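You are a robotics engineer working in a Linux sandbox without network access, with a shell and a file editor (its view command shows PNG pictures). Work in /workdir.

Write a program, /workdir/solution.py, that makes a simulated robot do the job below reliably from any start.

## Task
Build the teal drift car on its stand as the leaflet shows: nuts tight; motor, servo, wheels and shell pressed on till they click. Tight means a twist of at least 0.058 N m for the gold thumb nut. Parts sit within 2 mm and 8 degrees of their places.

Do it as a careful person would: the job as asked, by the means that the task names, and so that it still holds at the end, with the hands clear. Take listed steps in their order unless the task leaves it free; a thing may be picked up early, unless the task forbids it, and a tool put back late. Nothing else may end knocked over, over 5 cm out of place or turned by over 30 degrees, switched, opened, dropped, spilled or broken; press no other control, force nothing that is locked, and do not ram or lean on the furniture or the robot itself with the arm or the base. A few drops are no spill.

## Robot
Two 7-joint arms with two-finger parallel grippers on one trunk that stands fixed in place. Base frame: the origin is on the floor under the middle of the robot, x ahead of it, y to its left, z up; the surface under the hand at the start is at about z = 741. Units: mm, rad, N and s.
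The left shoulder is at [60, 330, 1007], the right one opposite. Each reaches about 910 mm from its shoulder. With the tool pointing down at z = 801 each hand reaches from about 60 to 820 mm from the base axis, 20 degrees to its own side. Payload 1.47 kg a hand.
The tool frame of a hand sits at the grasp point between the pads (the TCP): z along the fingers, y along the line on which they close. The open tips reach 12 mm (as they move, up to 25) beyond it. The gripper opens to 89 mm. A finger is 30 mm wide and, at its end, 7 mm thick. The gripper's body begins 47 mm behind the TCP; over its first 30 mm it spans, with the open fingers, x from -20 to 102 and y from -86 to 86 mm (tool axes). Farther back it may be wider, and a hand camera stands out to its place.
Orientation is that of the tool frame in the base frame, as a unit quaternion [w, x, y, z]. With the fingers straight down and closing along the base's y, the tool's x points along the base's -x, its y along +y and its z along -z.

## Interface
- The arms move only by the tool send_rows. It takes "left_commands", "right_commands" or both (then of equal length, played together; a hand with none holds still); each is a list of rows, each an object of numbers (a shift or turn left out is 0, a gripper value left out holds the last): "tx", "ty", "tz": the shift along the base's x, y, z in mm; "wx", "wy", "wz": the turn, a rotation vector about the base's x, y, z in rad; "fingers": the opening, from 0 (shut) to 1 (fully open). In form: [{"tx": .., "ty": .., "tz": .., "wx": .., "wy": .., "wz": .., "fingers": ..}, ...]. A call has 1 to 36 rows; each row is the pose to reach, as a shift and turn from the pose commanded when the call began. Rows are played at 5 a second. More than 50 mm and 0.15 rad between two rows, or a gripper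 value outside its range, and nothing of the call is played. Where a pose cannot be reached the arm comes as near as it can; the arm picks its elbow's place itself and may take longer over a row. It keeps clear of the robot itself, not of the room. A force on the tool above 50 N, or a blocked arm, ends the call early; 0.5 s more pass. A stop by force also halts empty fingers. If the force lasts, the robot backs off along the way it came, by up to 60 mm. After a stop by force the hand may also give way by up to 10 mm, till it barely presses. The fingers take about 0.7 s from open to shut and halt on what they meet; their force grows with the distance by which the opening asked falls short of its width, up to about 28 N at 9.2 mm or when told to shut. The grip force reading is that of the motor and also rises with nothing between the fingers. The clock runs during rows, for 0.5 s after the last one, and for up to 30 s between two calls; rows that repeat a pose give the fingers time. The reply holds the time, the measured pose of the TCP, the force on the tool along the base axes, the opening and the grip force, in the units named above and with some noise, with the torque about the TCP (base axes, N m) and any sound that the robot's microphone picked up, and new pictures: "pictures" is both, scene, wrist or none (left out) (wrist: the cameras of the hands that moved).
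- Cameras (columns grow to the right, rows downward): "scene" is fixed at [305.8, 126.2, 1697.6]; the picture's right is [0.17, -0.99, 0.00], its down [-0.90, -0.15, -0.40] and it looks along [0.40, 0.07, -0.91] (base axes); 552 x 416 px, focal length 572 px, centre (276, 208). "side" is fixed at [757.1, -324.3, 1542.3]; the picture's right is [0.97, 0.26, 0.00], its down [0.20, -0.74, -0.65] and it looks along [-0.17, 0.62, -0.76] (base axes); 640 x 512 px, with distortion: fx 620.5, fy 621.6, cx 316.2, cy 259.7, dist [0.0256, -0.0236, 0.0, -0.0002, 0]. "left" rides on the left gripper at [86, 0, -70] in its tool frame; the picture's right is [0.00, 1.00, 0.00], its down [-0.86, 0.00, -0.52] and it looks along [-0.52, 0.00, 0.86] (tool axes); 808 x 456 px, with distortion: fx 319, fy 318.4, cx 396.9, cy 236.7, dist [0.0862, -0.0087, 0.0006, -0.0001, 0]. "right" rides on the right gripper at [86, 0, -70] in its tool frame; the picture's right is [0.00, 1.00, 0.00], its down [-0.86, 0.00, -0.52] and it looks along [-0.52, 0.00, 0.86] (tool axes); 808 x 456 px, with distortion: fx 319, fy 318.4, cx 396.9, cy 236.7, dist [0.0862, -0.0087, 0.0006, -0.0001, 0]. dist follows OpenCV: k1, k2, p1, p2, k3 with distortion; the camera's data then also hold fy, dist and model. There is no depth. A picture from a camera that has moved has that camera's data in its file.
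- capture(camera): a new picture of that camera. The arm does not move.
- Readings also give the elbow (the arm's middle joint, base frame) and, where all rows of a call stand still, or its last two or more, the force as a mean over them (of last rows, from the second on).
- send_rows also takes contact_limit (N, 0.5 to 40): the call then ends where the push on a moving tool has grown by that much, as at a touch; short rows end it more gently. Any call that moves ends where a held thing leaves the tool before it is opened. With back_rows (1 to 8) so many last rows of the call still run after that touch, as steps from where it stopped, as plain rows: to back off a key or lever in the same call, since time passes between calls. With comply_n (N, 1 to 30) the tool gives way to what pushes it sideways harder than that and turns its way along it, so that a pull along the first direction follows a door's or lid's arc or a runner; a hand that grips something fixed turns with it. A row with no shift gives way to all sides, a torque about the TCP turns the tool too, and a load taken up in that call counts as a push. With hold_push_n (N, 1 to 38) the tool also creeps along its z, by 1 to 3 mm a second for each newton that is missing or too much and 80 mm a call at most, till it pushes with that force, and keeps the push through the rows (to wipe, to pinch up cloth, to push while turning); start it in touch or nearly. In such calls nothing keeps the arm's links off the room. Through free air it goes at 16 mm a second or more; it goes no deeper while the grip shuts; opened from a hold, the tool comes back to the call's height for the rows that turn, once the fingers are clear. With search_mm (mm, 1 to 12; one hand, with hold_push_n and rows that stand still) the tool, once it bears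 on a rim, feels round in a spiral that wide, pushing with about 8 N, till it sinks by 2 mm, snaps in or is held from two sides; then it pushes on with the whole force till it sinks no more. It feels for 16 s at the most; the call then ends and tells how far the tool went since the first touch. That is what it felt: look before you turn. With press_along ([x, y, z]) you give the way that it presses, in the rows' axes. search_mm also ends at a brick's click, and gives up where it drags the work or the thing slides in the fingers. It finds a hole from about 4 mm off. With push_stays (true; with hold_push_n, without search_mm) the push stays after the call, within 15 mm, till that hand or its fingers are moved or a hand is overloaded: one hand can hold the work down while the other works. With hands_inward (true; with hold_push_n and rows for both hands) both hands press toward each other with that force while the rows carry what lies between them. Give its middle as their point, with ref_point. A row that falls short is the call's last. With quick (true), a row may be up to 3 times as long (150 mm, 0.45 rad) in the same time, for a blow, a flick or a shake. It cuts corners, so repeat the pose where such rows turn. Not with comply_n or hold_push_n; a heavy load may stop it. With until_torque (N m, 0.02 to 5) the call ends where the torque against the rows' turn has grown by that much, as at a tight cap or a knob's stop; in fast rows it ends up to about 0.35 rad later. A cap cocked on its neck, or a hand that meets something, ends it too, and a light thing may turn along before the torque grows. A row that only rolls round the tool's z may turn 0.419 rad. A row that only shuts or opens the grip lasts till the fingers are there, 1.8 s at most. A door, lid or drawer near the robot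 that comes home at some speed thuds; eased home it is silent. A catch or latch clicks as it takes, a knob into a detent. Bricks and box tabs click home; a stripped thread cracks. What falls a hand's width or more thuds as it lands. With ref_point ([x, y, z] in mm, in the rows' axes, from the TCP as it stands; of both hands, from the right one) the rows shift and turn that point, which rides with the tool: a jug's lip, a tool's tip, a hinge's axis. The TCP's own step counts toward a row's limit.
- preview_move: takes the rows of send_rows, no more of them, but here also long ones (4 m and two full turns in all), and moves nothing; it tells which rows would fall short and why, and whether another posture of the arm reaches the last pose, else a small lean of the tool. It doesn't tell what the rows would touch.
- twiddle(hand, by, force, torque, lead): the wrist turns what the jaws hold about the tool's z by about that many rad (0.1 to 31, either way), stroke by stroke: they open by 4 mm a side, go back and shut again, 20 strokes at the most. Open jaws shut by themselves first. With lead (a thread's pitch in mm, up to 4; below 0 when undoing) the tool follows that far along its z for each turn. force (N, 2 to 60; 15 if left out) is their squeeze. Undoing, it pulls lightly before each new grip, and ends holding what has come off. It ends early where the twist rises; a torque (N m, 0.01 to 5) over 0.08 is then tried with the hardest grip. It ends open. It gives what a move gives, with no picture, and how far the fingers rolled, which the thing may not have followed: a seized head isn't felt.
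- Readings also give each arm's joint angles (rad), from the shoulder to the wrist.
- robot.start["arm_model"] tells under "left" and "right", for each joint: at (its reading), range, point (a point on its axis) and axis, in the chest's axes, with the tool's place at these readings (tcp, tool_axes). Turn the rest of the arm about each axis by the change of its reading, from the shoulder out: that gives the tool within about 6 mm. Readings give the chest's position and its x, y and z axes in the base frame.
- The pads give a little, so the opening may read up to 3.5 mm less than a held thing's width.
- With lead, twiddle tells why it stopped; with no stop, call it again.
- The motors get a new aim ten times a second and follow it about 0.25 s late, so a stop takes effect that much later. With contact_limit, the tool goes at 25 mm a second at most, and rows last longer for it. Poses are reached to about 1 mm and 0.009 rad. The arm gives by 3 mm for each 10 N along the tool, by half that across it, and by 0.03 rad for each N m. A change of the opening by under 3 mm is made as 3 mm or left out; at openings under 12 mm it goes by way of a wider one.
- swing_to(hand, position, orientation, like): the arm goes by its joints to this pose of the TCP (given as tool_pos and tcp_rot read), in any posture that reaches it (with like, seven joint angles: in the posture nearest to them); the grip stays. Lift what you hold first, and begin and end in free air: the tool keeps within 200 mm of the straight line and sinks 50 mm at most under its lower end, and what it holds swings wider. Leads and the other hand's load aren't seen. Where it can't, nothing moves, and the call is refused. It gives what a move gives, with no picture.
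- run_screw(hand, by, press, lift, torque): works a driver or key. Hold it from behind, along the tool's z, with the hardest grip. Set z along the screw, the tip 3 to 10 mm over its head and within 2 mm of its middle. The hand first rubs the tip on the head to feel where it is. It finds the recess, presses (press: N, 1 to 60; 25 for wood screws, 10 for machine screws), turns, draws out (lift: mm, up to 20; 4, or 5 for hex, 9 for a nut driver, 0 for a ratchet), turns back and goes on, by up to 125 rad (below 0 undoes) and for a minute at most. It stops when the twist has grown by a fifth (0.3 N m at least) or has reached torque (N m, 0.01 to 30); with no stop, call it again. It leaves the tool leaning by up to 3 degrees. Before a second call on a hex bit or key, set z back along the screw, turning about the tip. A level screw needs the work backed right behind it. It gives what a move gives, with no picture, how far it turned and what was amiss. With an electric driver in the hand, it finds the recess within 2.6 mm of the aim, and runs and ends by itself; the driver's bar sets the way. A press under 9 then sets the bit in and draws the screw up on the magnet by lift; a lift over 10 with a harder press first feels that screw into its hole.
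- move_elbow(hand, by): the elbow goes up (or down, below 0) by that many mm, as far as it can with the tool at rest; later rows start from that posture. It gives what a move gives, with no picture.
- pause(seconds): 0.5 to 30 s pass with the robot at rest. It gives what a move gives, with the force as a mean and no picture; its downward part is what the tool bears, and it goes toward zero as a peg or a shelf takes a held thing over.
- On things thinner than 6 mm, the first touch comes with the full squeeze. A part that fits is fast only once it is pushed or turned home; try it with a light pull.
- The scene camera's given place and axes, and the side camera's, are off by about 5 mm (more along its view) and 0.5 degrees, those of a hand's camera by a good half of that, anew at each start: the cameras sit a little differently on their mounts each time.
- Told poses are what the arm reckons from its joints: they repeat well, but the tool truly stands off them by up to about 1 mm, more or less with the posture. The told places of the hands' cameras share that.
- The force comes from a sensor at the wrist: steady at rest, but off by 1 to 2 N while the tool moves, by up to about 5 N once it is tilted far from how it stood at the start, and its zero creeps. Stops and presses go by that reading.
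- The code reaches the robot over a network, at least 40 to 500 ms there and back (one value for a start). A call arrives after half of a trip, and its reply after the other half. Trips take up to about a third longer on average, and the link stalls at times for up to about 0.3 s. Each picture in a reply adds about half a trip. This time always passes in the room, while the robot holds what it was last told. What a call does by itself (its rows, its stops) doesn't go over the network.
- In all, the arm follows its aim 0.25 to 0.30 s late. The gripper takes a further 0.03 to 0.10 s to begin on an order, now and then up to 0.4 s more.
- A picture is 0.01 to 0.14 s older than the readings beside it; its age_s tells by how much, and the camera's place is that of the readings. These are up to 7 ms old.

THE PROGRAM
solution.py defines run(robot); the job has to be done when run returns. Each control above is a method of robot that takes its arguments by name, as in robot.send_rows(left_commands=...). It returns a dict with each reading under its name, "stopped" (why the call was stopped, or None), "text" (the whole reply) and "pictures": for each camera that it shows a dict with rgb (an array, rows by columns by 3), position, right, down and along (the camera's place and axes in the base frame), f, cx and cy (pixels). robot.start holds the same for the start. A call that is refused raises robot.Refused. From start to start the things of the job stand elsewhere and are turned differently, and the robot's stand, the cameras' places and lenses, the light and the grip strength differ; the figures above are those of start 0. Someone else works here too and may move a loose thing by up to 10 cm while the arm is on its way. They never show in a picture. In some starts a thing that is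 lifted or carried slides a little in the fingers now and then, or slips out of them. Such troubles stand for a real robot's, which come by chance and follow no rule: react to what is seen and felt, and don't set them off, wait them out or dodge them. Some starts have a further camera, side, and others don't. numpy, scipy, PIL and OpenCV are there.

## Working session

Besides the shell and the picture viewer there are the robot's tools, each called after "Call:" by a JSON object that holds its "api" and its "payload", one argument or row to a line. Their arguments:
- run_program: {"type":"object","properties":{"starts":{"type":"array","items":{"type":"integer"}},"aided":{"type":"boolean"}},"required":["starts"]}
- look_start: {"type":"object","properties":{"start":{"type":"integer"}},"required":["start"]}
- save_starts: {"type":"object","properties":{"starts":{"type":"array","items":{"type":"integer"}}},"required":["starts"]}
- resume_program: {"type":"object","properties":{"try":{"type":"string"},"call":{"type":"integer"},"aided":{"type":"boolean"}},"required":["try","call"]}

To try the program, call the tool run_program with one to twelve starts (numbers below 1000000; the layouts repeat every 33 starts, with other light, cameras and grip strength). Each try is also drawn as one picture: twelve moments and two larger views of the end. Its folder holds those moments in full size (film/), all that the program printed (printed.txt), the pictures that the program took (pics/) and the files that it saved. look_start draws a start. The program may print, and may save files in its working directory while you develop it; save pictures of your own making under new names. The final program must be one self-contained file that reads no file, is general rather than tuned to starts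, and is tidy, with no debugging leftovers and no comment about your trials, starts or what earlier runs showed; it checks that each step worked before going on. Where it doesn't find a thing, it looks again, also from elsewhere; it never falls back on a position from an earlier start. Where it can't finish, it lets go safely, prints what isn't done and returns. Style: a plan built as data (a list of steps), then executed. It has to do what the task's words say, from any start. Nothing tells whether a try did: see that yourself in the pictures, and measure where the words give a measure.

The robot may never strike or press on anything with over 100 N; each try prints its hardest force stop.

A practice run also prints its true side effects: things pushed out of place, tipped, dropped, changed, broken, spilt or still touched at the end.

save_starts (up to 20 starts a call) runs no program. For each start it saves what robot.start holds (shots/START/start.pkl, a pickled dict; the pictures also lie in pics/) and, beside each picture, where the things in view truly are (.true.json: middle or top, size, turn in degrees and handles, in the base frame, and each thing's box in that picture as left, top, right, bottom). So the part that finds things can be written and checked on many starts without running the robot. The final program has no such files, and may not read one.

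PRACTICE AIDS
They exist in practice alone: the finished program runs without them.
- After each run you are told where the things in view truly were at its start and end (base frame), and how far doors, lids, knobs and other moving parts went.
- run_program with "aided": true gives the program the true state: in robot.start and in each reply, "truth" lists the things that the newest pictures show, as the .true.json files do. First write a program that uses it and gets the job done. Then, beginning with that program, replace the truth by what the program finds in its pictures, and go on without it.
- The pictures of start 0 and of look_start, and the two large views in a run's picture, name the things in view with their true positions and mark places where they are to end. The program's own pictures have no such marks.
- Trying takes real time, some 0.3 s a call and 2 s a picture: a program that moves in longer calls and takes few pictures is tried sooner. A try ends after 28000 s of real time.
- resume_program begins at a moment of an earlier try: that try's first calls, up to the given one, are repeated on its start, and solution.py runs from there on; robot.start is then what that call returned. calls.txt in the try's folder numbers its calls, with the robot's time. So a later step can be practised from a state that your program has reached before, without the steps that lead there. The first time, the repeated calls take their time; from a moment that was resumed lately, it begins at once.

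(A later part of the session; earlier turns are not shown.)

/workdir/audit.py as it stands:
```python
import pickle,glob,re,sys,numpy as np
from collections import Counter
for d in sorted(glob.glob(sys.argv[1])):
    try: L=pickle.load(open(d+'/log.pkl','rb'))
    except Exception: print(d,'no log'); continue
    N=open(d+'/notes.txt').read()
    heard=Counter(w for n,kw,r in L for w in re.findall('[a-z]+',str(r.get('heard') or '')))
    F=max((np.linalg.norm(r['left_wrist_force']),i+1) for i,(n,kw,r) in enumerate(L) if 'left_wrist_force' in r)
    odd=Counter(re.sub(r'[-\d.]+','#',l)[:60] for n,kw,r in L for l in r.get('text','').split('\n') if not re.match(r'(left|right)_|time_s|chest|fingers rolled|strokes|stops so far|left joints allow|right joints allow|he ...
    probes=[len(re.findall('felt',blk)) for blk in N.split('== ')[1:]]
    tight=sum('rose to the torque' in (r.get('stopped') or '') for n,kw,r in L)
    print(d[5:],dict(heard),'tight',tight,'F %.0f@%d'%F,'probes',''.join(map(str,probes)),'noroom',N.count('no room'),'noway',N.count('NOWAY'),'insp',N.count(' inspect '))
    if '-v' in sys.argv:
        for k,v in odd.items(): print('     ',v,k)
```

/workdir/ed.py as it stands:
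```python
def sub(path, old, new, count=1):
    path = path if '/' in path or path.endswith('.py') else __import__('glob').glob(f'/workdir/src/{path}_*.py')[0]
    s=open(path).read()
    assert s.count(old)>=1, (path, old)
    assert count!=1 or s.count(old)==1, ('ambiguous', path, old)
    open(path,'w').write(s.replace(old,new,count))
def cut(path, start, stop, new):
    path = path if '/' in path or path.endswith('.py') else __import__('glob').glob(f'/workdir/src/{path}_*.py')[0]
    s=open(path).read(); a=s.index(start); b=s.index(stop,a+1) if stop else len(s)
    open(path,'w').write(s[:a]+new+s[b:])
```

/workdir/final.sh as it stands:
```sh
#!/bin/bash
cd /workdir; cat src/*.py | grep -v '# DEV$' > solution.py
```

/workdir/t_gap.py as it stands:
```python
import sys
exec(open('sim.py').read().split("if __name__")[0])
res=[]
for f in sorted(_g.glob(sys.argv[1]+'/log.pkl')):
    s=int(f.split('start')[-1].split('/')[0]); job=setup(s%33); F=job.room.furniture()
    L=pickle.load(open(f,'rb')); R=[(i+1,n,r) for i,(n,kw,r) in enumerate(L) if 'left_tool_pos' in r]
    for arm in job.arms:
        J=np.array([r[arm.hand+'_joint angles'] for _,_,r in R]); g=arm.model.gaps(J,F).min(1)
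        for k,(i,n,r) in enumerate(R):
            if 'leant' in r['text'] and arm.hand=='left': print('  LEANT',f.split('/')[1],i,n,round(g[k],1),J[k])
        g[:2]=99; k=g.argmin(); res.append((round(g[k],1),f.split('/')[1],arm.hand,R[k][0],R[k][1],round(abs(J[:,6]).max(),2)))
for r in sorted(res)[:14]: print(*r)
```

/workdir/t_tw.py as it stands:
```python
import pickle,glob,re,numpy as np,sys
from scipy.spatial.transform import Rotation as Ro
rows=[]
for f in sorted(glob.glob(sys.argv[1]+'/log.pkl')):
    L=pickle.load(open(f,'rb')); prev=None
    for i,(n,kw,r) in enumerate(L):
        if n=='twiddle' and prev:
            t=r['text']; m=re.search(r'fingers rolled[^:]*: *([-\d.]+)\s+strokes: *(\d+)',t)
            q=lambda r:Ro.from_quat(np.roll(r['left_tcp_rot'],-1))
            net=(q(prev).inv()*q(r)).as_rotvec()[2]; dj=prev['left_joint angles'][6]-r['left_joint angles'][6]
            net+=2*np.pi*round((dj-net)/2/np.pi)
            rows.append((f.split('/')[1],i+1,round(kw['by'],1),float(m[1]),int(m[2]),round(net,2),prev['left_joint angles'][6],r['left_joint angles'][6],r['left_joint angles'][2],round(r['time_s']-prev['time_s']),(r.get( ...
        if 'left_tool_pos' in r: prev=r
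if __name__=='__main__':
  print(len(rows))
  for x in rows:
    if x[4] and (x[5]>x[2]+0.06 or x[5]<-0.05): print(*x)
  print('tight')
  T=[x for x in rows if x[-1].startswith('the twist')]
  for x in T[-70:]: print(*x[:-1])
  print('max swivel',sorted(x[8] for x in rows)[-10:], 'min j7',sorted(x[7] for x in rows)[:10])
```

```bash
cd /workdir && python audit.py 'runs/046*'; python t_tw.py 'runs/046*' | (head -2; tail -1); python t_gap.py 'runs/04[56]*' | head -4; grep -h 'MISSING \[.\+\]' runs/04[056]*/notes.txt -H | cut -c1-60,200-330 | head -20; grep -c examined runs/04[56]*/notes.txt | tr '\n' ' '
```

```text
046_start239 {'snap': 7} tight 4 F 19@484 probes 1111111111111 noroom 0 noway 0 insp 15
046_start240 {'snap': 7} tight 4 F 20@480 probes 1111111111111 noroom 0 noway 0 insp 15
046_start241 {'snap': 7} tight 4 F 20@115 probes 1111111111111 noroom 0 noway 0 insp 15
046_start242 {'snap': 7} tight 4 F 19@512 probes 1111111111111 noroom 0 noway 0 insp 15
046_start243 {'snap': 7} tight 4 F 19@525 probes 1111111111111 noroom 0 noway 0 insp 15
046_start244 {'snap': 7} tight 4 F 20@99 probes 1111111111111 noroom 0 noway 0 insp 15
046_start245 {'snap': 7} tight 4 F 20@389 probes 1111111111111 noroom 0 noway 0 insp 15
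046_start246 {'snap': 7} tight 4 F 20@46 probes 1111111111111 noroom 0 noway 0 insp 15
435
tight
17.9 046_start241 left 21 swing_to 2.97
18.1 046_start246 left 154 swing_to 2.91
18.3 045_start233 left 141 send_rows 2.88
18.3 045_start259 left 22 send_rows 2.88
runs/040_start199/notes.txt:[14 26s] stock shell(642,-108,76,758) batte(564,232,747) bumpe(585,175,747) servo(679,333,749) motor(660,54,749) nut(800,169,747) nut(619,63,747) MISSING ['speed c
runs/040_start199/notes.txt:[80 170s] stock shell(642,-108,70,758) batte(564,232,747) bumpe(585,175,747) servo(694,283,749) nut(800,169,747) nut(619,63,747) MISSING ['speed controller']
runs/045_start232/notes.txt:[14 19s] stock shell(641,-109,76758) batte(563,231,747) bumpe(585,174,746) servo(679,333,749) motor(659,53,749) nut(799,168,747) nut(618,62,747) MISSING ['speed co
runs/045_start232/notes.txt:0 runs/045_start233/notes.txt:0 runs/045_start234/notes.txt:1 runs/045_start235/notes.txt:0 runs/045_start236/notes.txt:0 runs/045_start237/notes.txt:0 runs/045_start238/notes.txt:0 runs/045_start259/notes.txt:1 runs/046_start239/notes.txt:0 runs/046_start240/notes.txt:0 runs/046_start241/notes.txt:0 runs/046_start242/notes.txt:0 runs/046_start243/notes.txt:0 runs/046_start244/notes.txt:0 runs/046_start245/notes.txt:0 runs/046_start246/notes.txt:1 
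```

Call:
{"api": "run_program", "payload": {
  "starts": [247,248,249,251,252,253,254,255]
}}

```text
start 247: the program ran to its end; ended at 1070 s after 513 calls; force stops 0; side effects: none; picture: runs/047_start247/film.png
truly, at the start (base frame, mm): green speed controller middle [503.0, 344.0, 747.0], turned 69.0 degrees; yellow battery middle [538.0, 89.0, 747.0], turned -142.0 degrees; pink foam bumper middle [739.0, 371.0, 747.0], turned -169.0 degrees; red top deck middle [775.0, 87.0, 754.0], turned -58.0 degrees; orange kit motor middle [718.0, 439.0, 750.0], turned -81.0 degrees; blue steering servo middle [788.0, 276.0, 749.0], turned -112.0 degrees; gold thumb nut middle [710.0, 253.0, 748.0], turned -149.0 degrees; gold thumb nut middle [589.0, 259.0, 748.0], turned -88.0 degrees; white-spoked kit wheel middle [604.0, 322.0, 758.0], turned 11.0 degrees; white-spoked kit wheel middle [647.0, 331.0, 758.0], turned 11.0 degrees; white-spoked kit wheel middle [610.0, 67.0, 758.0], turned 161.0 degrees; white-spoked kit wheel middle [651.0, 53.0, 758.0], turned 161.0 degrees; teal body shell middle [426.0, 119.0, 762.0], turned 17.0 degrees; wheel rack middle [630.0, 60.0, 746.0], turned -109.0 degrees; kit chassis middle [655.0, 175.0, 810.0], turned -90.0 degrees; wheel rack middle [624.0, 326.0, 746.0], turned -79.0 degrees
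truly, at the end (base frame, mm): green speed controller middle [668.0, 175.0, 804.0], turned 91.0 degrees; yellow battery middle [650.0, 175.0, 804.0], turned 91.0 degrees; pink foam bumper middle [588.0, 174.0, 804.0], turned -89.0 degrees; red top deck middle [660.0, 175.0, 812.0], turned -89.0 degrees; orange kit motor middle [718.0, 174.0, 807.0], turned -89.0 degrees; blue steering servo middle [623.0, 175.0, 806.0], turned -89.0 degrees; gold thumb nut middle [636.0, 175.0, 819.0], turned -62.0 degrees; gold thumb nut middle [683.0, 176.0, 819.0], turned -76.0 degrees; white-spoked kit wheel middle [701.0, 150.0, 806.0], turned -179.0 degrees; white-spoked kit wheel middle [610.0, 148.0, 806.0], turned 1.0 degrees; white-spoked kit wheel middle [700.0, 202.0, 806.0], turned 1.0 degrees; white-spoked kit wheel middle [609.0, 201.0, 806.0], turned 1.0 degrees; teal body shell middle [654.0, 175.0, 823.0], turned -90.0 degrees; wheel rack middle [626.0, 327.0, 746.0], turned -79.0 degrees; kit chassis middle [655.0, 175.0, 810.0], turned -89.0 degrees; green start lamp middle [540.0, -290.0, 755.0], turned -81.0 degrees

start 248: the program ran to its end; ended at 1220 s after 593 calls; force stops 0; side effects: none; picture: runs/047_start248/film.png
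truly, at the start (base frame, mm): green speed controller middle [650.0, 43.0, 747.0], turned 178.0 degrees; yellow battery middle [658.0, 193.0, 747.0], turned 139.0 degrees; pink foam bumper middle [781.0, -41.0, 747.0], turned -154.0 degrees; red top deck middle [718.0, 2.0, 754.0], turned -98.0 degrees; orange kit motor middle [581.0, 328.0, 750.0], turned 112.0 degrees; blue steering servo middle [570.0, 138.0, 749.0], turned 110.0 degrees; gold thumb nut middle [787.0, -96.0, 748.0], turned 45.0 degrees; gold thumb nut middle [767.0, 169.0, 748.0], turned -77.0 degrees; white-spoked kit wheel middle [538.0, 201.0, 758.0], turned -4.0 degrees; white-spoked kit wheel middle [581.0, 198.0, 758.0], turned -4.0 degrees; white-spoked kit wheel middle [541.0, 31.0, 758.0], turned 165.0 degrees; white-spoked kit wheel middle [584.0, 19.0, 758.0], turned 165.0 degrees; teal body shell middle [627.0, -106.0, 764.0], turned -108.0 degrees; wheel rack middle [559.0, 200.0, 746.0], turned -94.0 degrees; kit chassis middle [656.0, 125.0, 810.0], turned -90.0 degrees; wheel rack middle [562.0, 25.0, 746.0], turned -105.0 degrees
truly, at the end (base frame, mm): green speed controller middle [668.0, 125.0, 804.0], turned -90.0 degrees; yellow battery middle [650.0, 125.0, 804.0], turned 90.0 degrees; pink foam bumper middle [588.0, 125.0, 804.0], turned -90.0 degrees; red top deck middle [659.0, 125.0, 812.0], turned -90.0 degrees; orange kit motor middle [718.0, 123.0, 807.0], turned -90.0 degrees; blue steering servo middle [623.0, 125.0, 806.0], turned -90.0 degrees; gold thumb nut middle [683.0, 125.0, 819.0], turned -47.0 degrees; gold thumb nut middle [636.0, 125.0, 819.0], turned 95.0 degrees; white-spoked kit wheel middle [700.0, 152.0, 806.0], turned -180.0 degrees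; white-spoked kit wheel middle [609.0, 151.0, 806.0], turned 0.0 degrees; white-spoked kit wheel middle [700.0, 99.0, 806.0], turned -180.0 degrees; white-spoked kit wheel middle [609.0, 99.0, 806.0], turned -180.0 degrees; teal body shell middle [654.0, 125.0, 823.0], turned -90.0 degrees; wheel rack middle [560.0, 200.0, 746.0], turned -94.0 degrees; kit chassis middle [655.0, 125.0, 810.0], turned -90.0 degrees; green start lamp middle [540.0, -340.0, 755.0], turned -81.0 degrees

start 249: the program ran to its end; ended at 1274 s after 649 calls; force stops 0; side effects: none; picture: runs/047_start249/film.png
truly, at the start (base frame, mm): green speed controller middle [537.0, 223.0, 747.0], turned 132.0 degrees; yellow battery middle [755.0, 453.0, 747.0], turned 57.0 degrees; pink foam bumper middle [720.0, -40.0, 747.0], turned 123.0 degrees; red top deck middle [766.0, 162.0, 754.0], turned -99.0 degrees; orange kit motor middle [646.0, 44.0, 750.0], turned -90.0 degrees; blue steering servo middle [644.0, 252.0, 749.0], turned 89.0 degrees; gold thumb nut middle [712.0, 299.0, 748.0], turned -93.0 degrees; gold thumb nut middle [541.0, 133.0, 748.0], turned 70.0 degrees; white-spoked kit wheel middle [585.0, 346.0, 758.0], turned -23.0 degrees; white-spoked kit wheel middle [626.0, 329.0, 758.0], turned -23.0 degrees; white-spoked kit wheel middle [537.0, 55.0, 758.0], turned 180.0 degrees; white-spoked kit wheel middle [581.0, 54.0, 758.0], turned 180.0 degrees; teal body shell middle [581.0, -83.0, 764.0], turned -108.0 degrees; wheel rack middle [558.0, 55.0, 746.0], turned -90.0 degrees; wheel rack middle [605.0, 338.0, 746.0], turned -113.0 degrees; green start lamp middle [540.0, -290.0, 755.0], turned -81.0 degrees
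truly, at the end (base frame, mm): green speed controller middle [668.0, 176.0, 804.0], turned -90.0 degrees; yellow battery middle [650.0, 176.0, 804.0], turned 89.0 degrees; pink foam bumper middle [588.0, 176.0, 804.0], turned -90.0 degrees; red top deck middle [660.0, 175.0, 812.0], turned -91.0 degrees; orange kit motor middle [718.0, 173.0, 807.0], turned -90.0 degrees; gold thumb nut middle [636.0, 176.0, 819.0], turned -82.0 degrees; gold thumb nut middle [683.0, 176.0, 819.0], turned -39.0 degrees; white-spoked kit wheel middle [609.0, 202.0, 806.0], turned 0.0 degrees; white-spoked kit wheel middle [700.0, 202.0, 806.0], turned 180.0 degrees; white-spoked kit wheel middle [700.0, 149.0, 806.0], turned 0.0 degrees; white-spoked kit wheel middle [609.0, 149.0, 806.0], turned 180.0 degrees; teal body shell middle [654.0, 176.0, 823.0], turned -90.0 degrees; wheel rack middle [606.0, 337.0, 746.0], turned -113.0 degrees; kit chassis middle [655.0, 176.0, 810.0], turned -90.0 degrees; wheel rack middle [560.0, 55.0, 746.0], turned -90.0 degrees; green start lamp middle [540.0, -290.0, 755.0], turned -81.0 degrees
press the motor in: the motor is not where it was

start 251: the program ran to its end; ended at 1353 s after 573 calls; force stops 0; side effects: none; picture: runs/047_start251/film.png
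truly, at the start (base frame, mm): green speed controller middle [547.0, 295.0, 747.0], turned 151.0 degrees; yellow battery middle [757.0, 97.0, 747.0], turned -131.0 degrees; pink foam bumper middle [624.0, 15.0, 747.0], turned 99.0 degrees; red top deck middle [694.0, -38.0, 754.0], turned -60.0 degrees; orange kit motor middle [660.0, 73.0, 750.0], turned 174.0 degrees; blue steering servo middle [787.0, 311.0, 749.0], turned -175.0 degrees; gold thumb nut middle [625.0, 229.0, 748.0], turned 53.0 degrees; gold thumb nut middle [725.0, 154.0, 748.0], turned 116.0 degrees; white-spoked kit wheel middle [659.0, 314.0, 758.0], turned -19.0 degrees; white-spoked kit wheel middle [701.0, 300.0, 758.0], turned -19.0 degrees; white-spoked kit wheel middle [567.0, -50.0, 758.0], turned -175.0 degrees; white-spoked kit wheel middle [611.0, -45.0, 758.0], turned -175.0 degrees; teal body shell middle [519.0, 129.0, 764.0], turned 38.0 degrees; wheel rack middle [588.0, -47.0, 746.0], turned -85.0 degrees; kit chassis middle [656.0, 125.0, 810.0], turned -90.0 degrees; deck rest middle [694.0, -38.0, 747.0], turned -60.0 degrees
truly, at the end (base frame, mm): green speed controller middle [668.0, 125.0, 804.0], turned -89.0 degrees; yellow battery middle [650.0, 125.0, 804.0], turned -90.0 degrees; pink foam bumper middle [588.0, 124.0, 804.0], turned 91.0 degrees; red top deck middle [659.0, 125.0, 812.0], turned -89.0 degrees; orange kit motor middle [718.0, 124.0, 807.0], turned -89.0 degrees; blue steering servo middle [623.0, 124.0, 806.0], turned -89.0 degrees; gold thumb nut middle [636.0, 125.0, 819.0], turned -138.0 degrees; gold thumb nut middle [683.0, 125.0, 819.0], turned -129.0 degrees; white-spoked kit wheel middle [609.0, 150.0, 806.0], turned 1.0 degrees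; white-spoked kit wheel middle [700.0, 152.0, 806.0], turned -179.0 degrees; white-spoked kit wheel middle [701.0, 99.0, 806.0], turned 1.0 degrees; white-spoked kit wheel middle [610.0, 98.0, 806.0], turned 1.0 degrees; teal body shell middle [654.0, 125.0, 823.0], turned -90.0 degrees; kit chassis middle [655.0, 125.0, 810.0], turned -89.0 degrees; wheel rack middle [681.0, 307.0, 746.0], turned -109.0 degrees; green start lamp middle [540.0, -340.0, 755.0], turned -81.0 degrees
tighten the front nut: the part slipped out of the fingers

start 252: the program ran to its end; ended at 1335 s after 574 calls; force stops 0; side effects: none; picture: runs/047_start252/film.png
truly, at the start (base frame, mm): green speed controller middle [665.0, 207.0, 747.0], turned -175.0 degrees; yellow battery middle [589.0, 413.0, 747.0], turned -67.0 degrees; pink foam bumper middle [809.0, 178.0, 747.0], turned -17.0 degrees; red top deck middle [770.0, 25.0, 754.0], turned -92.0 degrees; orange kit motor middle [793.0, 397.0, 750.0], turned -114.0 degrees; blue steering servo middle [551.0, 303.0, 749.0], turned -112.0 degrees; gold thumb nut middle [655.0, -79.0, 748.0], turned -18.0 degrees; gold thumb nut middle [738.0, 221.0, 748.0], turned 144.0 degrees; white-spoked kit wheel middle [650.0, 311.0, 758.0], turned 11.0 degrees; white-spoked kit wheel middle [693.0, 319.0, 758.0], turned 11.0 degrees; white-spoked kit wheel middle [585.0, -11.0, 758.0], turned 156.0 degrees; white-spoked kit wheel middle [625.0, -29.0, 758.0], turned 156.0 degrees; teal body shell middle [547.0, 160.0, 764.0], turned 40.0 degrees; wheel rack middle [671.0, 315.0, 746.0], turned -79.0 degrees; kit chassis middle [655.0, 125.0, 810.0], turned -90.0 degrees; wheel rack middle [604.0, -20.0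, 746.0], turned -114.0 degrees
truly, at the end (base frame, mm): green speed controller middle [668.0, 126.0, 804.0], turned 90.0 degrees; yellow battery middle [650.0, 126.0, 804.0], turned 90.0 degrees; pink foam bumper middle [587.0, 126.0, 804.0], turned 91.0 degrees; red top deck middle [660.0, 125.0, 812.0], turned -90.0 degrees; orange kit motor middle [718.0, 123.0, 807.0], turned -89.0 degrees; blue steering servo middle [623.0, 126.0, 806.0], turned -90.0 degrees; gold thumb nut middle [683.0, 126.0, 819.0], turned 3.0 degrees; gold thumb nut middle [636.0, 126.0, 819.0], turned -153.0 degrees; white-spoked kit wheel middle [609.0, 152.0, 806.0], turned 180.0 degrees; white-spoked kit wheel middle [700.0, 152.0, 806.0], turned 180.0 degrees; white-spoked kit wheel middle [609.0, 99.0, 806.0], turned 0.0 degrees; white-spoked kit wheel middle [700.0, 99.0, 806.0], turned 0.0 degrees; teal body shell middle [654.0, 126.0, 823.0], turned -90.0 degrees; kit chassis middle [655.0, 126.0, 810.0], turned -90.0 degrees; wheel rack middle [671.0, 315.0, 746.0], turned -79.0 degrees; wheel rack middle [606.0, -20.0, 746.0], turned -114.0 degrees

start 253: the program ran to its end; ended at 1165 s after 539 calls; force stops 0; side effects: none; picture: runs/047_start253/film.png
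truly, at the start (base frame, mm): green speed controller middle [584.0, 225.0, 747.0], turned -30.0 degrees; yellow battery middle [706.0, 366.0, 747.0], turned -38.0 degrees; pink foam bumper middle [735.0, 64.0, 747.0], turned -89.0 degrees; red top deck middle [761.0, -26.0, 754.0], turned -110.0 degrees; orange kit motor middle [538.0, 290.0, 750.0], turned 168.0 degrees; blue steering servo middle [720.0, 265.0, 749.0], turned 172.0 degrees; gold thumb nut middle [566.0, 168.0, 748.0], turned 33.0 degrees; gold thumb nut middle [443.0, 114.0, 746.0], turned 143.0 degrees; white-spoked kit wheel middle [667.0, 221.0, 758.0], turned -10.0 degrees; white-spoked kit wheel middle [710.0, 213.0, 758.0], turned -10.0 degrees; white-spoked kit wheel middle [539.0, -22.0, 758.0], turned -167.0 degrees; white-spoked kit wheel middle [582.0, -12.0, 758.0], turned -167.0 degrees; teal body shell middle [621.0, -129.0, 764.0], turned -114.0 degrees; wheel rack middle [560.0, -17.0, 746.0], turned -77.0 degrees; green start lamp middle [540.0, -340.0, 755.0], turned -81.0 degrees; kit chassis middle [655.0, 125.0, 810.0], turned -90.0 degrees
truly, at the end (base frame, mm): green speed controller middle [668.0, 126.0, 804.0], turned 90.0 degrees; yellow battery middle [650.0, 126.0, 804.0], turned 90.0 degrees; pink foam bumper middle [587.0, 125.0, 804.0], turned 90.0 degrees; red top deck middle [659.0, 126.0, 812.0], turned -91.0 degrees; orange kit motor middle [718.0, 124.0, 807.0], turned -90.0 degrees; blue steering servo middle [623.0, 126.0, 806.0], turned -90.0 degrees; gold thumb nut middle [636.0, 126.0, 819.0], turned 106.0 degrees; white-spoked kit wheel middle [609.0, 152.0, 806.0], turned 0.0 degrees; white-spoked kit wheel middle [700.0, 152.0, 806.0], turned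 -180.0 degrees; white-spoked kit wheel middle [700.0, 99.0, 806.0], turned 0.0 degrees; white-spoked kit wheel middle [609.0, 99.0, 806.0], turned 1.0 degrees; teal body shell middle [654.0, 126.0, 823.0], turned -90.0 degrees; kit chassis middle [655.0, 126.0, 810.0], turned -90.0 degrees; wheel rack middle [690.0, 216.0, 746.0], turned -101.0 degrees; green start lamp middle [540.0, -340.0, 755.0], turned -81.0 degrees; yellow start lamp middle [593.0, -375.0, 755.0], turned -95.0 degrees

start 254: the program ran to its end; ended at 1198 s after 587 calls; force stops 0; side effects: none; picture: runs/047_start254/film.png
truly, at the start (base frame, mm): green speed controller middle [689.0, 373.0, 747.0], turned -81.0 degrees; yellow battery middle [523.0, 361.0, 747.0], turned -26.0 degrees; pink foam bumper middle [733.0, 100.0, 747.0], turned 62.0 degrees; red top deck middle [737.0, -39.0, 754.0], turned -83.0 degrees; orange kit motor middle [735.0, 198.0, 750.0], turned 51.0 degrees; blue steering servo middle [787.0, 94.0, 749.0], turned -169.0 degrees; gold thumb nut middle [710.0, 242.0, 748.0], turned -131.0 degrees; gold thumb nut middle [753.0, -89.0, 748.0], turned 47.0 degrees; white-spoked kit wheel middle [579.0, 220.0, 758.0], turned 17.0 degrees; white-spoked kit wheel middle [621.0, 233.0, 758.0], turned 17.0 degrees; white-spoked kit wheel middle [580.0, 24.0, 758.0], turned -163.0 degrees; white-spoked kit wheel middle [622.0, 36.0, 758.0], turned -163.0 degrees; teal body shell middle [566.0, -125.0, 764.0], turned 147.0 degrees; wheel rack middle [599.0, 226.0, 746.0], turned -73.0 degrees; wheel rack middle [601.0, 30.0, 746.0], turned -73.0 degrees; green start lamp middle [540.0, -340.0, 755.0], turned -81.0 degrees
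truly, at the end (base frame, mm): green speed controller middle [668.0, 125.0, 804.0], turned -90.0 degrees; yellow battery middle [650.0, 125.0, 804.0], turned 89.0 degrees; pink foam bumper middle [588.0, 126.0, 804.0], turned 89.0 degrees; red top deck middle [659.0, 125.0, 812.0], turned -91.0 degrees; orange kit motor middle [718.0, 122.0, 807.0], turned -91.0 degrees; blue steering servo middle [623.0, 125.0, 806.0], turned -91.0 degrees; gold thumb nut middle [636.0, 125.0, 819.0], turned -73.0 degrees; gold thumb nut middle [683.0, 125.0, 819.0], turned 59.0 degrees; white-spoked kit wheel middle [701.0, 151.0, 806.0], turned 0.0 degrees; white-spoked kit wheel middle [610.0, 152.0, 806.0], turned -1.0 degrees; white-spoked kit wheel middle [700.0, 98.0, 806.0], turned 179.0 degrees; white-spoked kit wheel middle [609.0, 99.0, 806.0], turned 179.0 degrees; teal body shell middle [654.0, 125.0, 823.0], turned -90.0 degrees; wheel rack middle [599.0, 226.0, 746.0], turned -73.0 degrees; kit chassis middle [655.0, 125.0, 810.0], turned -91.0 degrees; green start lamp middle [540.0, -340.0, 755.0], turned -81.0 degrees

start 255: the program ran to its end; ended at 1149 s after 524 calls; force stops 0; side effects: none; picture: runs/047_start255/film.png
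truly, at the start (base frame, mm): green speed controller middle [684.0, 220.0, 747.0], turned 5.0 degrees; yellow battery middle [592.0, 156.0, 747.0], turned -94.0 degrees; pink foam bumper middle [805.0, 302.0, 747.0], turned 117.0 degrees; red top deck middle [770.0, 96.0, 754.0], turned -93.0 degrees; orange kit motor middle [538.0, 188.0, 750.0], turned -35.0 degrees; blue steering servo middle [571.0, 99.0, 749.0], turned -38.0 degrees; gold thumb nut middle [739.0, 255.0, 748.0], turned -179.0 degrees; gold thumb nut middle [636.0, 52.0, 748.0], turned -16.0 degrees; white-spoked kit wheel middle [572.0, 239.0, 758.0], turned 5.0 degrees; white-spoked kit wheel middle [615.0, 243.0, 758.0], turned 5.0 degrees; white-spoked kit wheel middle [630.0, -11.0, 758.0], turned -162.0 degrees; white-spoked kit wheel middle [671.0, 3.0, 758.0], turned -162.0 degrees; teal body shell middle [583.0, -132.0, 764.0], turned -30.0 degrees; wheel rack middle [593.0, 241.0, 746.0], turned -85.0 degrees; kit chassis middle [655.0, 125.0, 810.0], turned -90.0 degrees
truly, at the end (base frame, mm): green speed controller middle [668.0, 125.0, 804.0], turned -89.0 degrees; yellow battery middle [650.0, 125.0, 804.0], turned -89.0 degrees; pink foam bumper middle [588.0, 124.0, 804.0], turned -90.0 degrees; red top deck middle [660.0, 125.0, 812.0], turned -89.0 degrees; orange kit motor middle [718.0, 124.0, 807.0], turned -89.0 degrees; blue steering servo middle [623.0, 125.0, 806.0], turned -89.0 degrees; gold thumb nut middle [636.0, 125.0, 819.0], turned -138.0 degrees; gold thumb nut middle [683.0, 126.0, 819.0], turned -75.0 degrees; white-spoked kit wheel middle [700.0, 152.0, 806.0], turned 1.0 degrees; white-spoked kit wheel middle [609.0, 151.0, 806.0], turned 1.0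 degrees; white-spoked kit wheel middle [701.0, 100.0, 806.0], turned 1.0 degrees; white-spoked kit wheel middle [610.0, 98.0, 806.0], turned -179.0 degrees; teal body shell middle [654.0, 125.0, 823.0], turned -89.0 degrees; wheel rack middle [594.0, 241.0, 746.0], turned -85.0 degrees; kit chassis middle [655.0, 125.0, 810.0], turned -89.0 degrees; green start lamp middle [540.0, -340.0, 755.0], turned -81.0 degrees
```

```bash
cd /workdir && python audit.py 'runs/047*'; python t_tw.py 'runs/047*' | (head -2; tail -1); python t_gap.py 'runs/047*' | head -3; grep -n -E 'TROUBLE|take |relocat|shove|NOWAY' runs/047_start248/notes.txt runs/047_start249/notes.txt runs/047_start252/notes.txt | cut -d: -f3- | cut -c1-130 | head -70
```

```text
047_start247 {'snap': 7} tight 4 F 20@410 probes 1111111111111 noroom 0 noway 0 insp 15
047_start248 {'snap': 7} tight 4 F 20@528 probes 1111111111111 noroom 0 noway 0 insp 15
047_start249 {'snap': 7} tight 4 F 22@549 probes 1111111111111 noroom 0 noway 0 insp 15
047_start251 {'snap': 7} tight 4 F 20@542 probes 1111111111111 noroom 0 noway 0 insp 15
047_start252 {'snap': 7} tight 4 F 20@107 probes 1111111111111 noroom 0 noway 1 insp 15
047_start253 {'snap': 7} tight 4 F 22@473 probes 1111111111111 noroom 0 noway 0 insp 15
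047_start254 {'snap': 7} tight 4 F 19@455 probes 1111111111111 noroom 0 noway 0 insp 15
047_start255 {'snap': 7} tight 4 F 23@394 probes 1111111111111 noroom 0 noway 0 insp 15
435
tight
15.1 047_start247 left 23 send_rows 2.71
17.0 047_start249 left 258 send_rows 2.74
18.3 047_start252 left 4 swing_to 2.78
[27 63s]  take motor left at [582.93 325.71 750.14] cost 1.5 axis 0 off 3 depth 3.0 tilt 0 open +12
[62 132s]  relocating to [565.   299.36 742.26] [  0.   0. 120.] 3.83 4.96
[62 132s]  take servo left at [570.59 137.85 749.18] cost 2.9 axis 0 off 10 depth 0.0 tilt 10 open +12
[80 162s]  take servo left at [564.95 299.26 749.4 ] cost 2.4 axis 0 off 9 depth 1.0 tilt 0 open +12
[113 205s]  take speed controller left at [650.13  42.06 747.35] cost 2.2 axis 0 off -0 depth 0.0 tilt 0 open +12
[136 234s]  relocating to [685.   254.36 742.26] [  0.   0. 150.] 4.08 None
[136 234s]  take battery left at [658.6  192.24 747.57] cost 3.8 axis 1 off 25 depth 2.0 tilt 0 open +12
[153 267s]  take battery left at [685.26 254.02 747.41] cost 2.3 axis 0 off -0 depth 0.0 tilt 0 open +12
[174 295s]  relocating to [685.   254.36 742.26] [  -0.   -0. -120.] 6.39 5.72
[174 295s]  take bumper left at [781.56 -41.76 747.27] cost 3.8 axis 0 off 10 depth 1.0 tilt 40 open +12
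[195 329s]  take bumper left at [685.9  254.6  747.14] cost 1.4 axis 0 off -0 depth 2.0 tilt 0 open +12
[221 361s]  take top deck left at [718.15   0.9  754.53] cost 2.1 axis 1 off 2 depth 3.0 tilt 15 open +12
[242 389s]  take nut left at [767.74 167.93 748.09] cost 1.6 axis 0 off -9 depth 4.5 tilt 0 open +12
[301 601s]  relocating to [685.   239.36 742.26] [  -0.   -0. -120.] 5.07 4.42
[301 601s]  take nut left at [787.55 -97.03 748.15] cost 2.4 axis 0 off 10 depth 4.5 tilt 40 open +12
[322 649s]  take nut left at [685.04 239.42 748.15] cost 0.7 axis 0 off -0 depth 4.5 tilt 0 open +12
[428 995s]  take wheel left at [581.92 197.95 758.12] cost 1.8 axis 0 off 12 depth 4.5 tilt 0 open +12
[461 1040s]  take wheel left at [537.86 200.82 758.26] cost 0.7 axis 0 off 4 depth 3.0 tilt 0 open +12
[496 1087s]  take wheel left at [583.93  18.35 758.88] cost 1.8 axis 0 off -12 depth 4.5 tilt 0 open +12
[531 1137s]  take wheel left at [541.42  30.42 758.93] cost 0.9 axis 0 off 8 depth 3.0 tilt 0 open +12
[564 1179s]  take shell left at [ 627.2  -107.21  763.09] cost 0.5 axis 1 off -0 depth 13.0 tilt 0 open +12
[58 110s]  take motor left at [645.97  45.99 750.01] cost 1.3 axis 0 off 3 depth 3.0 tilt 0 open +12
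[64 120s] TROUBLE the motor is not where it was
[119 219s]  relocating to [445.   125.44 740.  ] [ -0.  -0. -90.] 2.96 None
[119 219s]  take motor left at [626.38 112.34 749.66] cost 1.6 axis 1 off -0 depth 1.0 tilt 0 open +12
[136 247s]  take motor left at [444.92 124.93 747.9 ] cost 1.3 axis 0 off 3 depth 3.0 tilt 0 open +12
[172 292s]  relocating to [475.   305.44 740.  ] [ 0.  0. 90.] 2.67 None
[172 292s]  take servo left at [643.81 251.99 749.  ] cost 1.5 axis 1 off -0 depth 1.0 tilt 0 open +12
[189 317s]  take servo left at [474.68 305.06 747.14] cost 2.8 axis 0 off -9 depth 1.0 tilt 0 open +12
[224 363s]  take speed controller left at [536.17 222.94 747.35] cost 2.5 axis 0 off 6 depth 0.0 tilt 0 open +12
[249 394s]  take battery left at [754.42 453.7  747.24] cost 4.3 axis 0 off -0 depth 0.0 tilt 0 open +12
[274 427s]  take bumper left at [719.03 -39.99 746.82] cost 4.0 axis 0 off -9 depth 1.0 tilt 20 open +12
[297 458s]  take top deck left at [765.5  162.59 754.44] cost 2.5 axis 1 off 2 depth 1.2 tilt 10 open +12
[319 487s]  take nut left at [711.24 298.91 747.94] cost 0.8 axis 0 off 6 depth 4.5 tilt 0 open +12
[377 687s]  take nut left at [540.43 133.49 747.89] cost 0.7 axis 0 off -0 depth 4.5 tilt 0 open +12
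[484 1031s]  take wheel left at [584.37 346.96 758.73] cost 1.4 axis 0 off -12 depth 4.5 tilt 0 open +12
[517 1078s]  take wheel left at [625.43 328.56 758.81] cost 0.7 axis 0 off 4 depth 3.0 tilt 2 open +12
[552 1130s]  take wheel left at [580.43  54.75 758.79] cost 1.8 axis 0 off -12 depth 4.5 tilt 0 open +12
[587 1183s]  take wheel left at [536.26  55.08 758.85] cost 0.9 axis 0 off -8 depth 3.0 tilt 0 open +12
[620 1232s]  take shell left at [580.18 -82.92 762.3 ] cost 0.0 axis 1 off -0 depth 13.0 tilt 0 open +12
[15 24s]  relocating to [ 550.   -103.72  742.43] [  -0.   -0. -120.] 4.61 None
[15 24s]  take motor left at [793.   399.35 750.34] cost 2.9 axis 1 off 0 depth 0.0 tilt 10 open +12
[40 86s]  take motor left at [ 550.49 -104.4   750.33] cost 1.3 axis 0 off 3 depth 3.0 tilt 0 open +12
[75 143s]  take servo left at [550.45 303.28 749.62] cost 2.4 axis 0 off 9 depth 1.0 tilt 0 open +12
[110 199s]  take speed controller left at [664.54 208.17 747.91] cost 2.2 axis 0 off -0 depth 0.0 tilt 0 open +12
[132 235s]  relocating to [ 535.   -103.72  742.43] [  0.   0. 120.] 4.66 None
[132 235s]  take battery left at [588.57 413.76 747.64] cost 3.0 axis 1 off -0 depth 0.0 tilt 10 open +12
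[156 278s]  take battery left at [ 535.12 -104.55  747.58] cost 2.3 axis 0 off -0 depth 0.0 tilt 0 open +12
[178 313s]  relocating to [ 535.   -103.72  742.43] [  0.   0. 150.] 4.26 None
[178 313s]  take bumper left at [808.93 179.74 747.38] cost 2.9 axis 1 off -0 depth 0.0 tilt 10 open +12
[198 352s]  take bumper left at [ 534.91 -104.4   747.31] cost 1.4 axis 0 off -0 depth 2.0 tilt 0 open +12
[223 392s]  take top deck left at [770.1   26.41 754.49] cost 2.3 axis 1 off 2 depth 3.0 tilt 15 open +12
[244 428s]  take nut left at [738.   221.8  748.33] cost 0.8 axis 0 off -6 depth 4.5 tilt 0 open +12
[302 656s]  take nut left at [655.1  -78.18 748.19] cost 1.3 axis 0 off -9 depth 4.5 tilt 0 open +12
[407 1028s]  take wheel left at [649.   312.16 759.05] cost 1.8 axis 0 off 12 depth 4.5 tilt 0 open +12
[440 1088s]  take wheel left at [692.54 320.19 759.17] cost 0.7 axis 0 off 4 depth 3.0 tilt 0 open +12
[475 1153s]  take wheel left at [584.43  -9.36 759.33] cost 1.8 axis 0 off -12 depth 4.5 tilt 0 open +12
[508 1210s]  take wheel left at [624.87 -27.53 759.37] cost 0.9 axis 0 off 8 depth 3.0 tilt 0 open +12
[541 1266s]  take shell left at [547.2  160.87 762.96] cost 1.1 axis 1 off -0 depth 13.0 tilt 0 open +12
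[550 1287s]   NOWAY no clear way for the arm [ 0.3   0.34 -0.01  2.17  0.01  0.63  2.57] [ 0.33  0.63  0.    1.45 -0.    1.07  0.3
```

```bash
cd /workdir && ./final.sh && cp solution.py /tmp/final_048.py && diff /tmp/final_042.py solution.py; awk 'length>120' solution.py | wc -l; grep -n -i -E 'DEV|note\(|keep\(|pickle|open\(|checkpoint|start [0-9]|layout|truth' solution.py; python -m pyflakes solution.py 2>/dev/null; python -c "import solution"; wc -l solution.py; sed -n 1,45p solution.py
```

```text
814c814
<         self.raw_force, self.stopped = read('wrist_force'), reply.get('stopped')
---
>         self.raw_force, self.squeeze, self.stopped = read('wrist_force'), read('grip_force'), reply.get('stopped')
872a873,877
>     def release(self):
>         """Lets go of whatever the fingers have caught that is not their load."""
>         if not self.load and self.squeeze > 3 and self.width > 1:
>             self.grip(self.width + 8)
> 
882,883c887,889
<         self.aim, self.opening = self.tool, self.width
<         return 'rose to the torque' in (self.stopped or '')
---
>         self.aim, self.opening, stopped = self.tool, self.width, self.stopped or ''
>         self.release()
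>         return 'rose to the torque' in stopped
1229c1235,1238
<     """The ways to turn a nut on its seat, best first, each with how far the hand may roll to either side."""
---
>     """The ways to turn a nut on its seat, best first, each with how far the hand may roll to either side.
> 
>     A stroke may overrun its end as the nut comes tight, so the wrist keeps much of its range in hand there.
>     """
1234c1243
<         wrist = stance.joints[6] + rolls * np.sign(arm.model.axes[6] @ arm.model.tool[:3, 2])
---
>         wound = stance.joints[6] * np.sign(arm.model.axes[6] @ arm.model.tool[:3, 2]) + rolls
1236c1245
<                    | (abs(wrist) > arm.model.limits[6, 1] - 0.15))
---
>                    | (wound < 0.3 - arm.model.limits[6, 1]) | (wound > arm.model.limits[6, 1] - 1.6))
1418,1419c1427,1428
<     obstacles = room.obstacles()
<     tools = tools[(obstacles.clearance(hand_spans(WIDEST, WIDEST), tools) > 12)
---
>     obstacles, between = room.obstacles(), (both(15), both(WIDEST / 2), (-44, 0))
>     tools = tools[(obstacles.clearance([*hand_spans(WIDEST, WIDEST), between], tools) > 12)
1756a1766
>         arm.release()
1759a1770,1778
>     def set_fingers(self, arm, opening):
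>         """Opens or shuts the empty fingers, somewhere else if they have no room for that here."""
>         if self.room.obstacles().clearance(hand_spans(*sorted((arm.width, opening))), arm.tool[None])[0] < 1:
>             self.park(arm)
>         arm.grip(opening)
>         if arm.width > opening + 5:
>             arm.release()
>             raise Trouble('something is between the fingers')
> 
1764c1783
<             arm.grip(WIDEST)
---
>             self.set_fingers(arm, WIDEST)
1957c1976
<         arm.grip(stance.opening)
---
>         self.set_fingers(arm, stance.opening)
2037c2056
<         arm.grip(0)
---
>         self.set_fingers(arm, 0)
2184c2203
<         arm.grip(0)
---
>         self.set_fingers(arm, 0)
2203c2222
<         arm.grip(stance.opening)
---
>         self.set_fingers(arm, stance.opening)
2211c2230,2232
<             arm.follow(arm.line(arm.aim, goal @ pose(turn=Z * low), 100, 0.4))
---
>             overrun = rotvec(inv(goal) @ arm.aim)[2] > high + 0.2
>             for roll in (0, low) if overrun else (low,):
>                 arm.follow(arm.line(arm.aim, goal @ pose(turn=Z * roll), 100, 0.4))
2213c2234
<             if borne == 2:
---
>             if borne == 2 or arm.width < NUT.grips[0].width:
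2216a2238
>             self.inspect(thing, step.proud / 2, 2)
0
2357 solution.py
"""Builds the teal drift car on its stand, in the order of the leaflet.

Lengths are mm and angles rad; poses are 4x4 matrices in the base frame unless said otherwise.
The car's frame has x from the bumper to the motor, z up and its origin under the chassis plate.
"""
import heapq
import itertools
import re
from contextlib import suppress
from dataclasses import dataclass, field, replace
from functools import lru_cache

import cv2
import numpy as np
from scipy.spatial.transform import Rotation

X, Y, Z = np.eye(3)
DEG = np.pi / 180


class Trouble(Exception):
    """A step did not go as planned."""


class NoWay(Trouble):
    """The arm cannot get there from where it is."""


class Mishap(Trouble):
    """The part may have fallen or tipped over."""


# ---------------------------------------------------------------- geometry

def rot(vector):
    return cv2.Rodrigues(np.asarray(vector, float))[0]


def rotvec(matrix):
    return Rotation.from_matrix(matrix[:3, :3]).as_rotvec()


def pose(place=(0, 0, 0), turn=(0, 0, 0)):
    """A pose from a place and a rotation vector or matrix."""
    result = np.eye(4)
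```

```bash
cd /workdir && python - <<'EOF'
from ed import sub
sub('h','''        for arm, _ in itertools.product(self.arms, range(attempts)):
''','''        for arm, _ in itertools.product(self.arms if self.room else (), range(attempts)):
''')
EOF
./final.sh && cp solution.py /tmp/final_048.py && python -c "import solution" && awk 'length>120' solution.py | wc -l
```

```text
0
```

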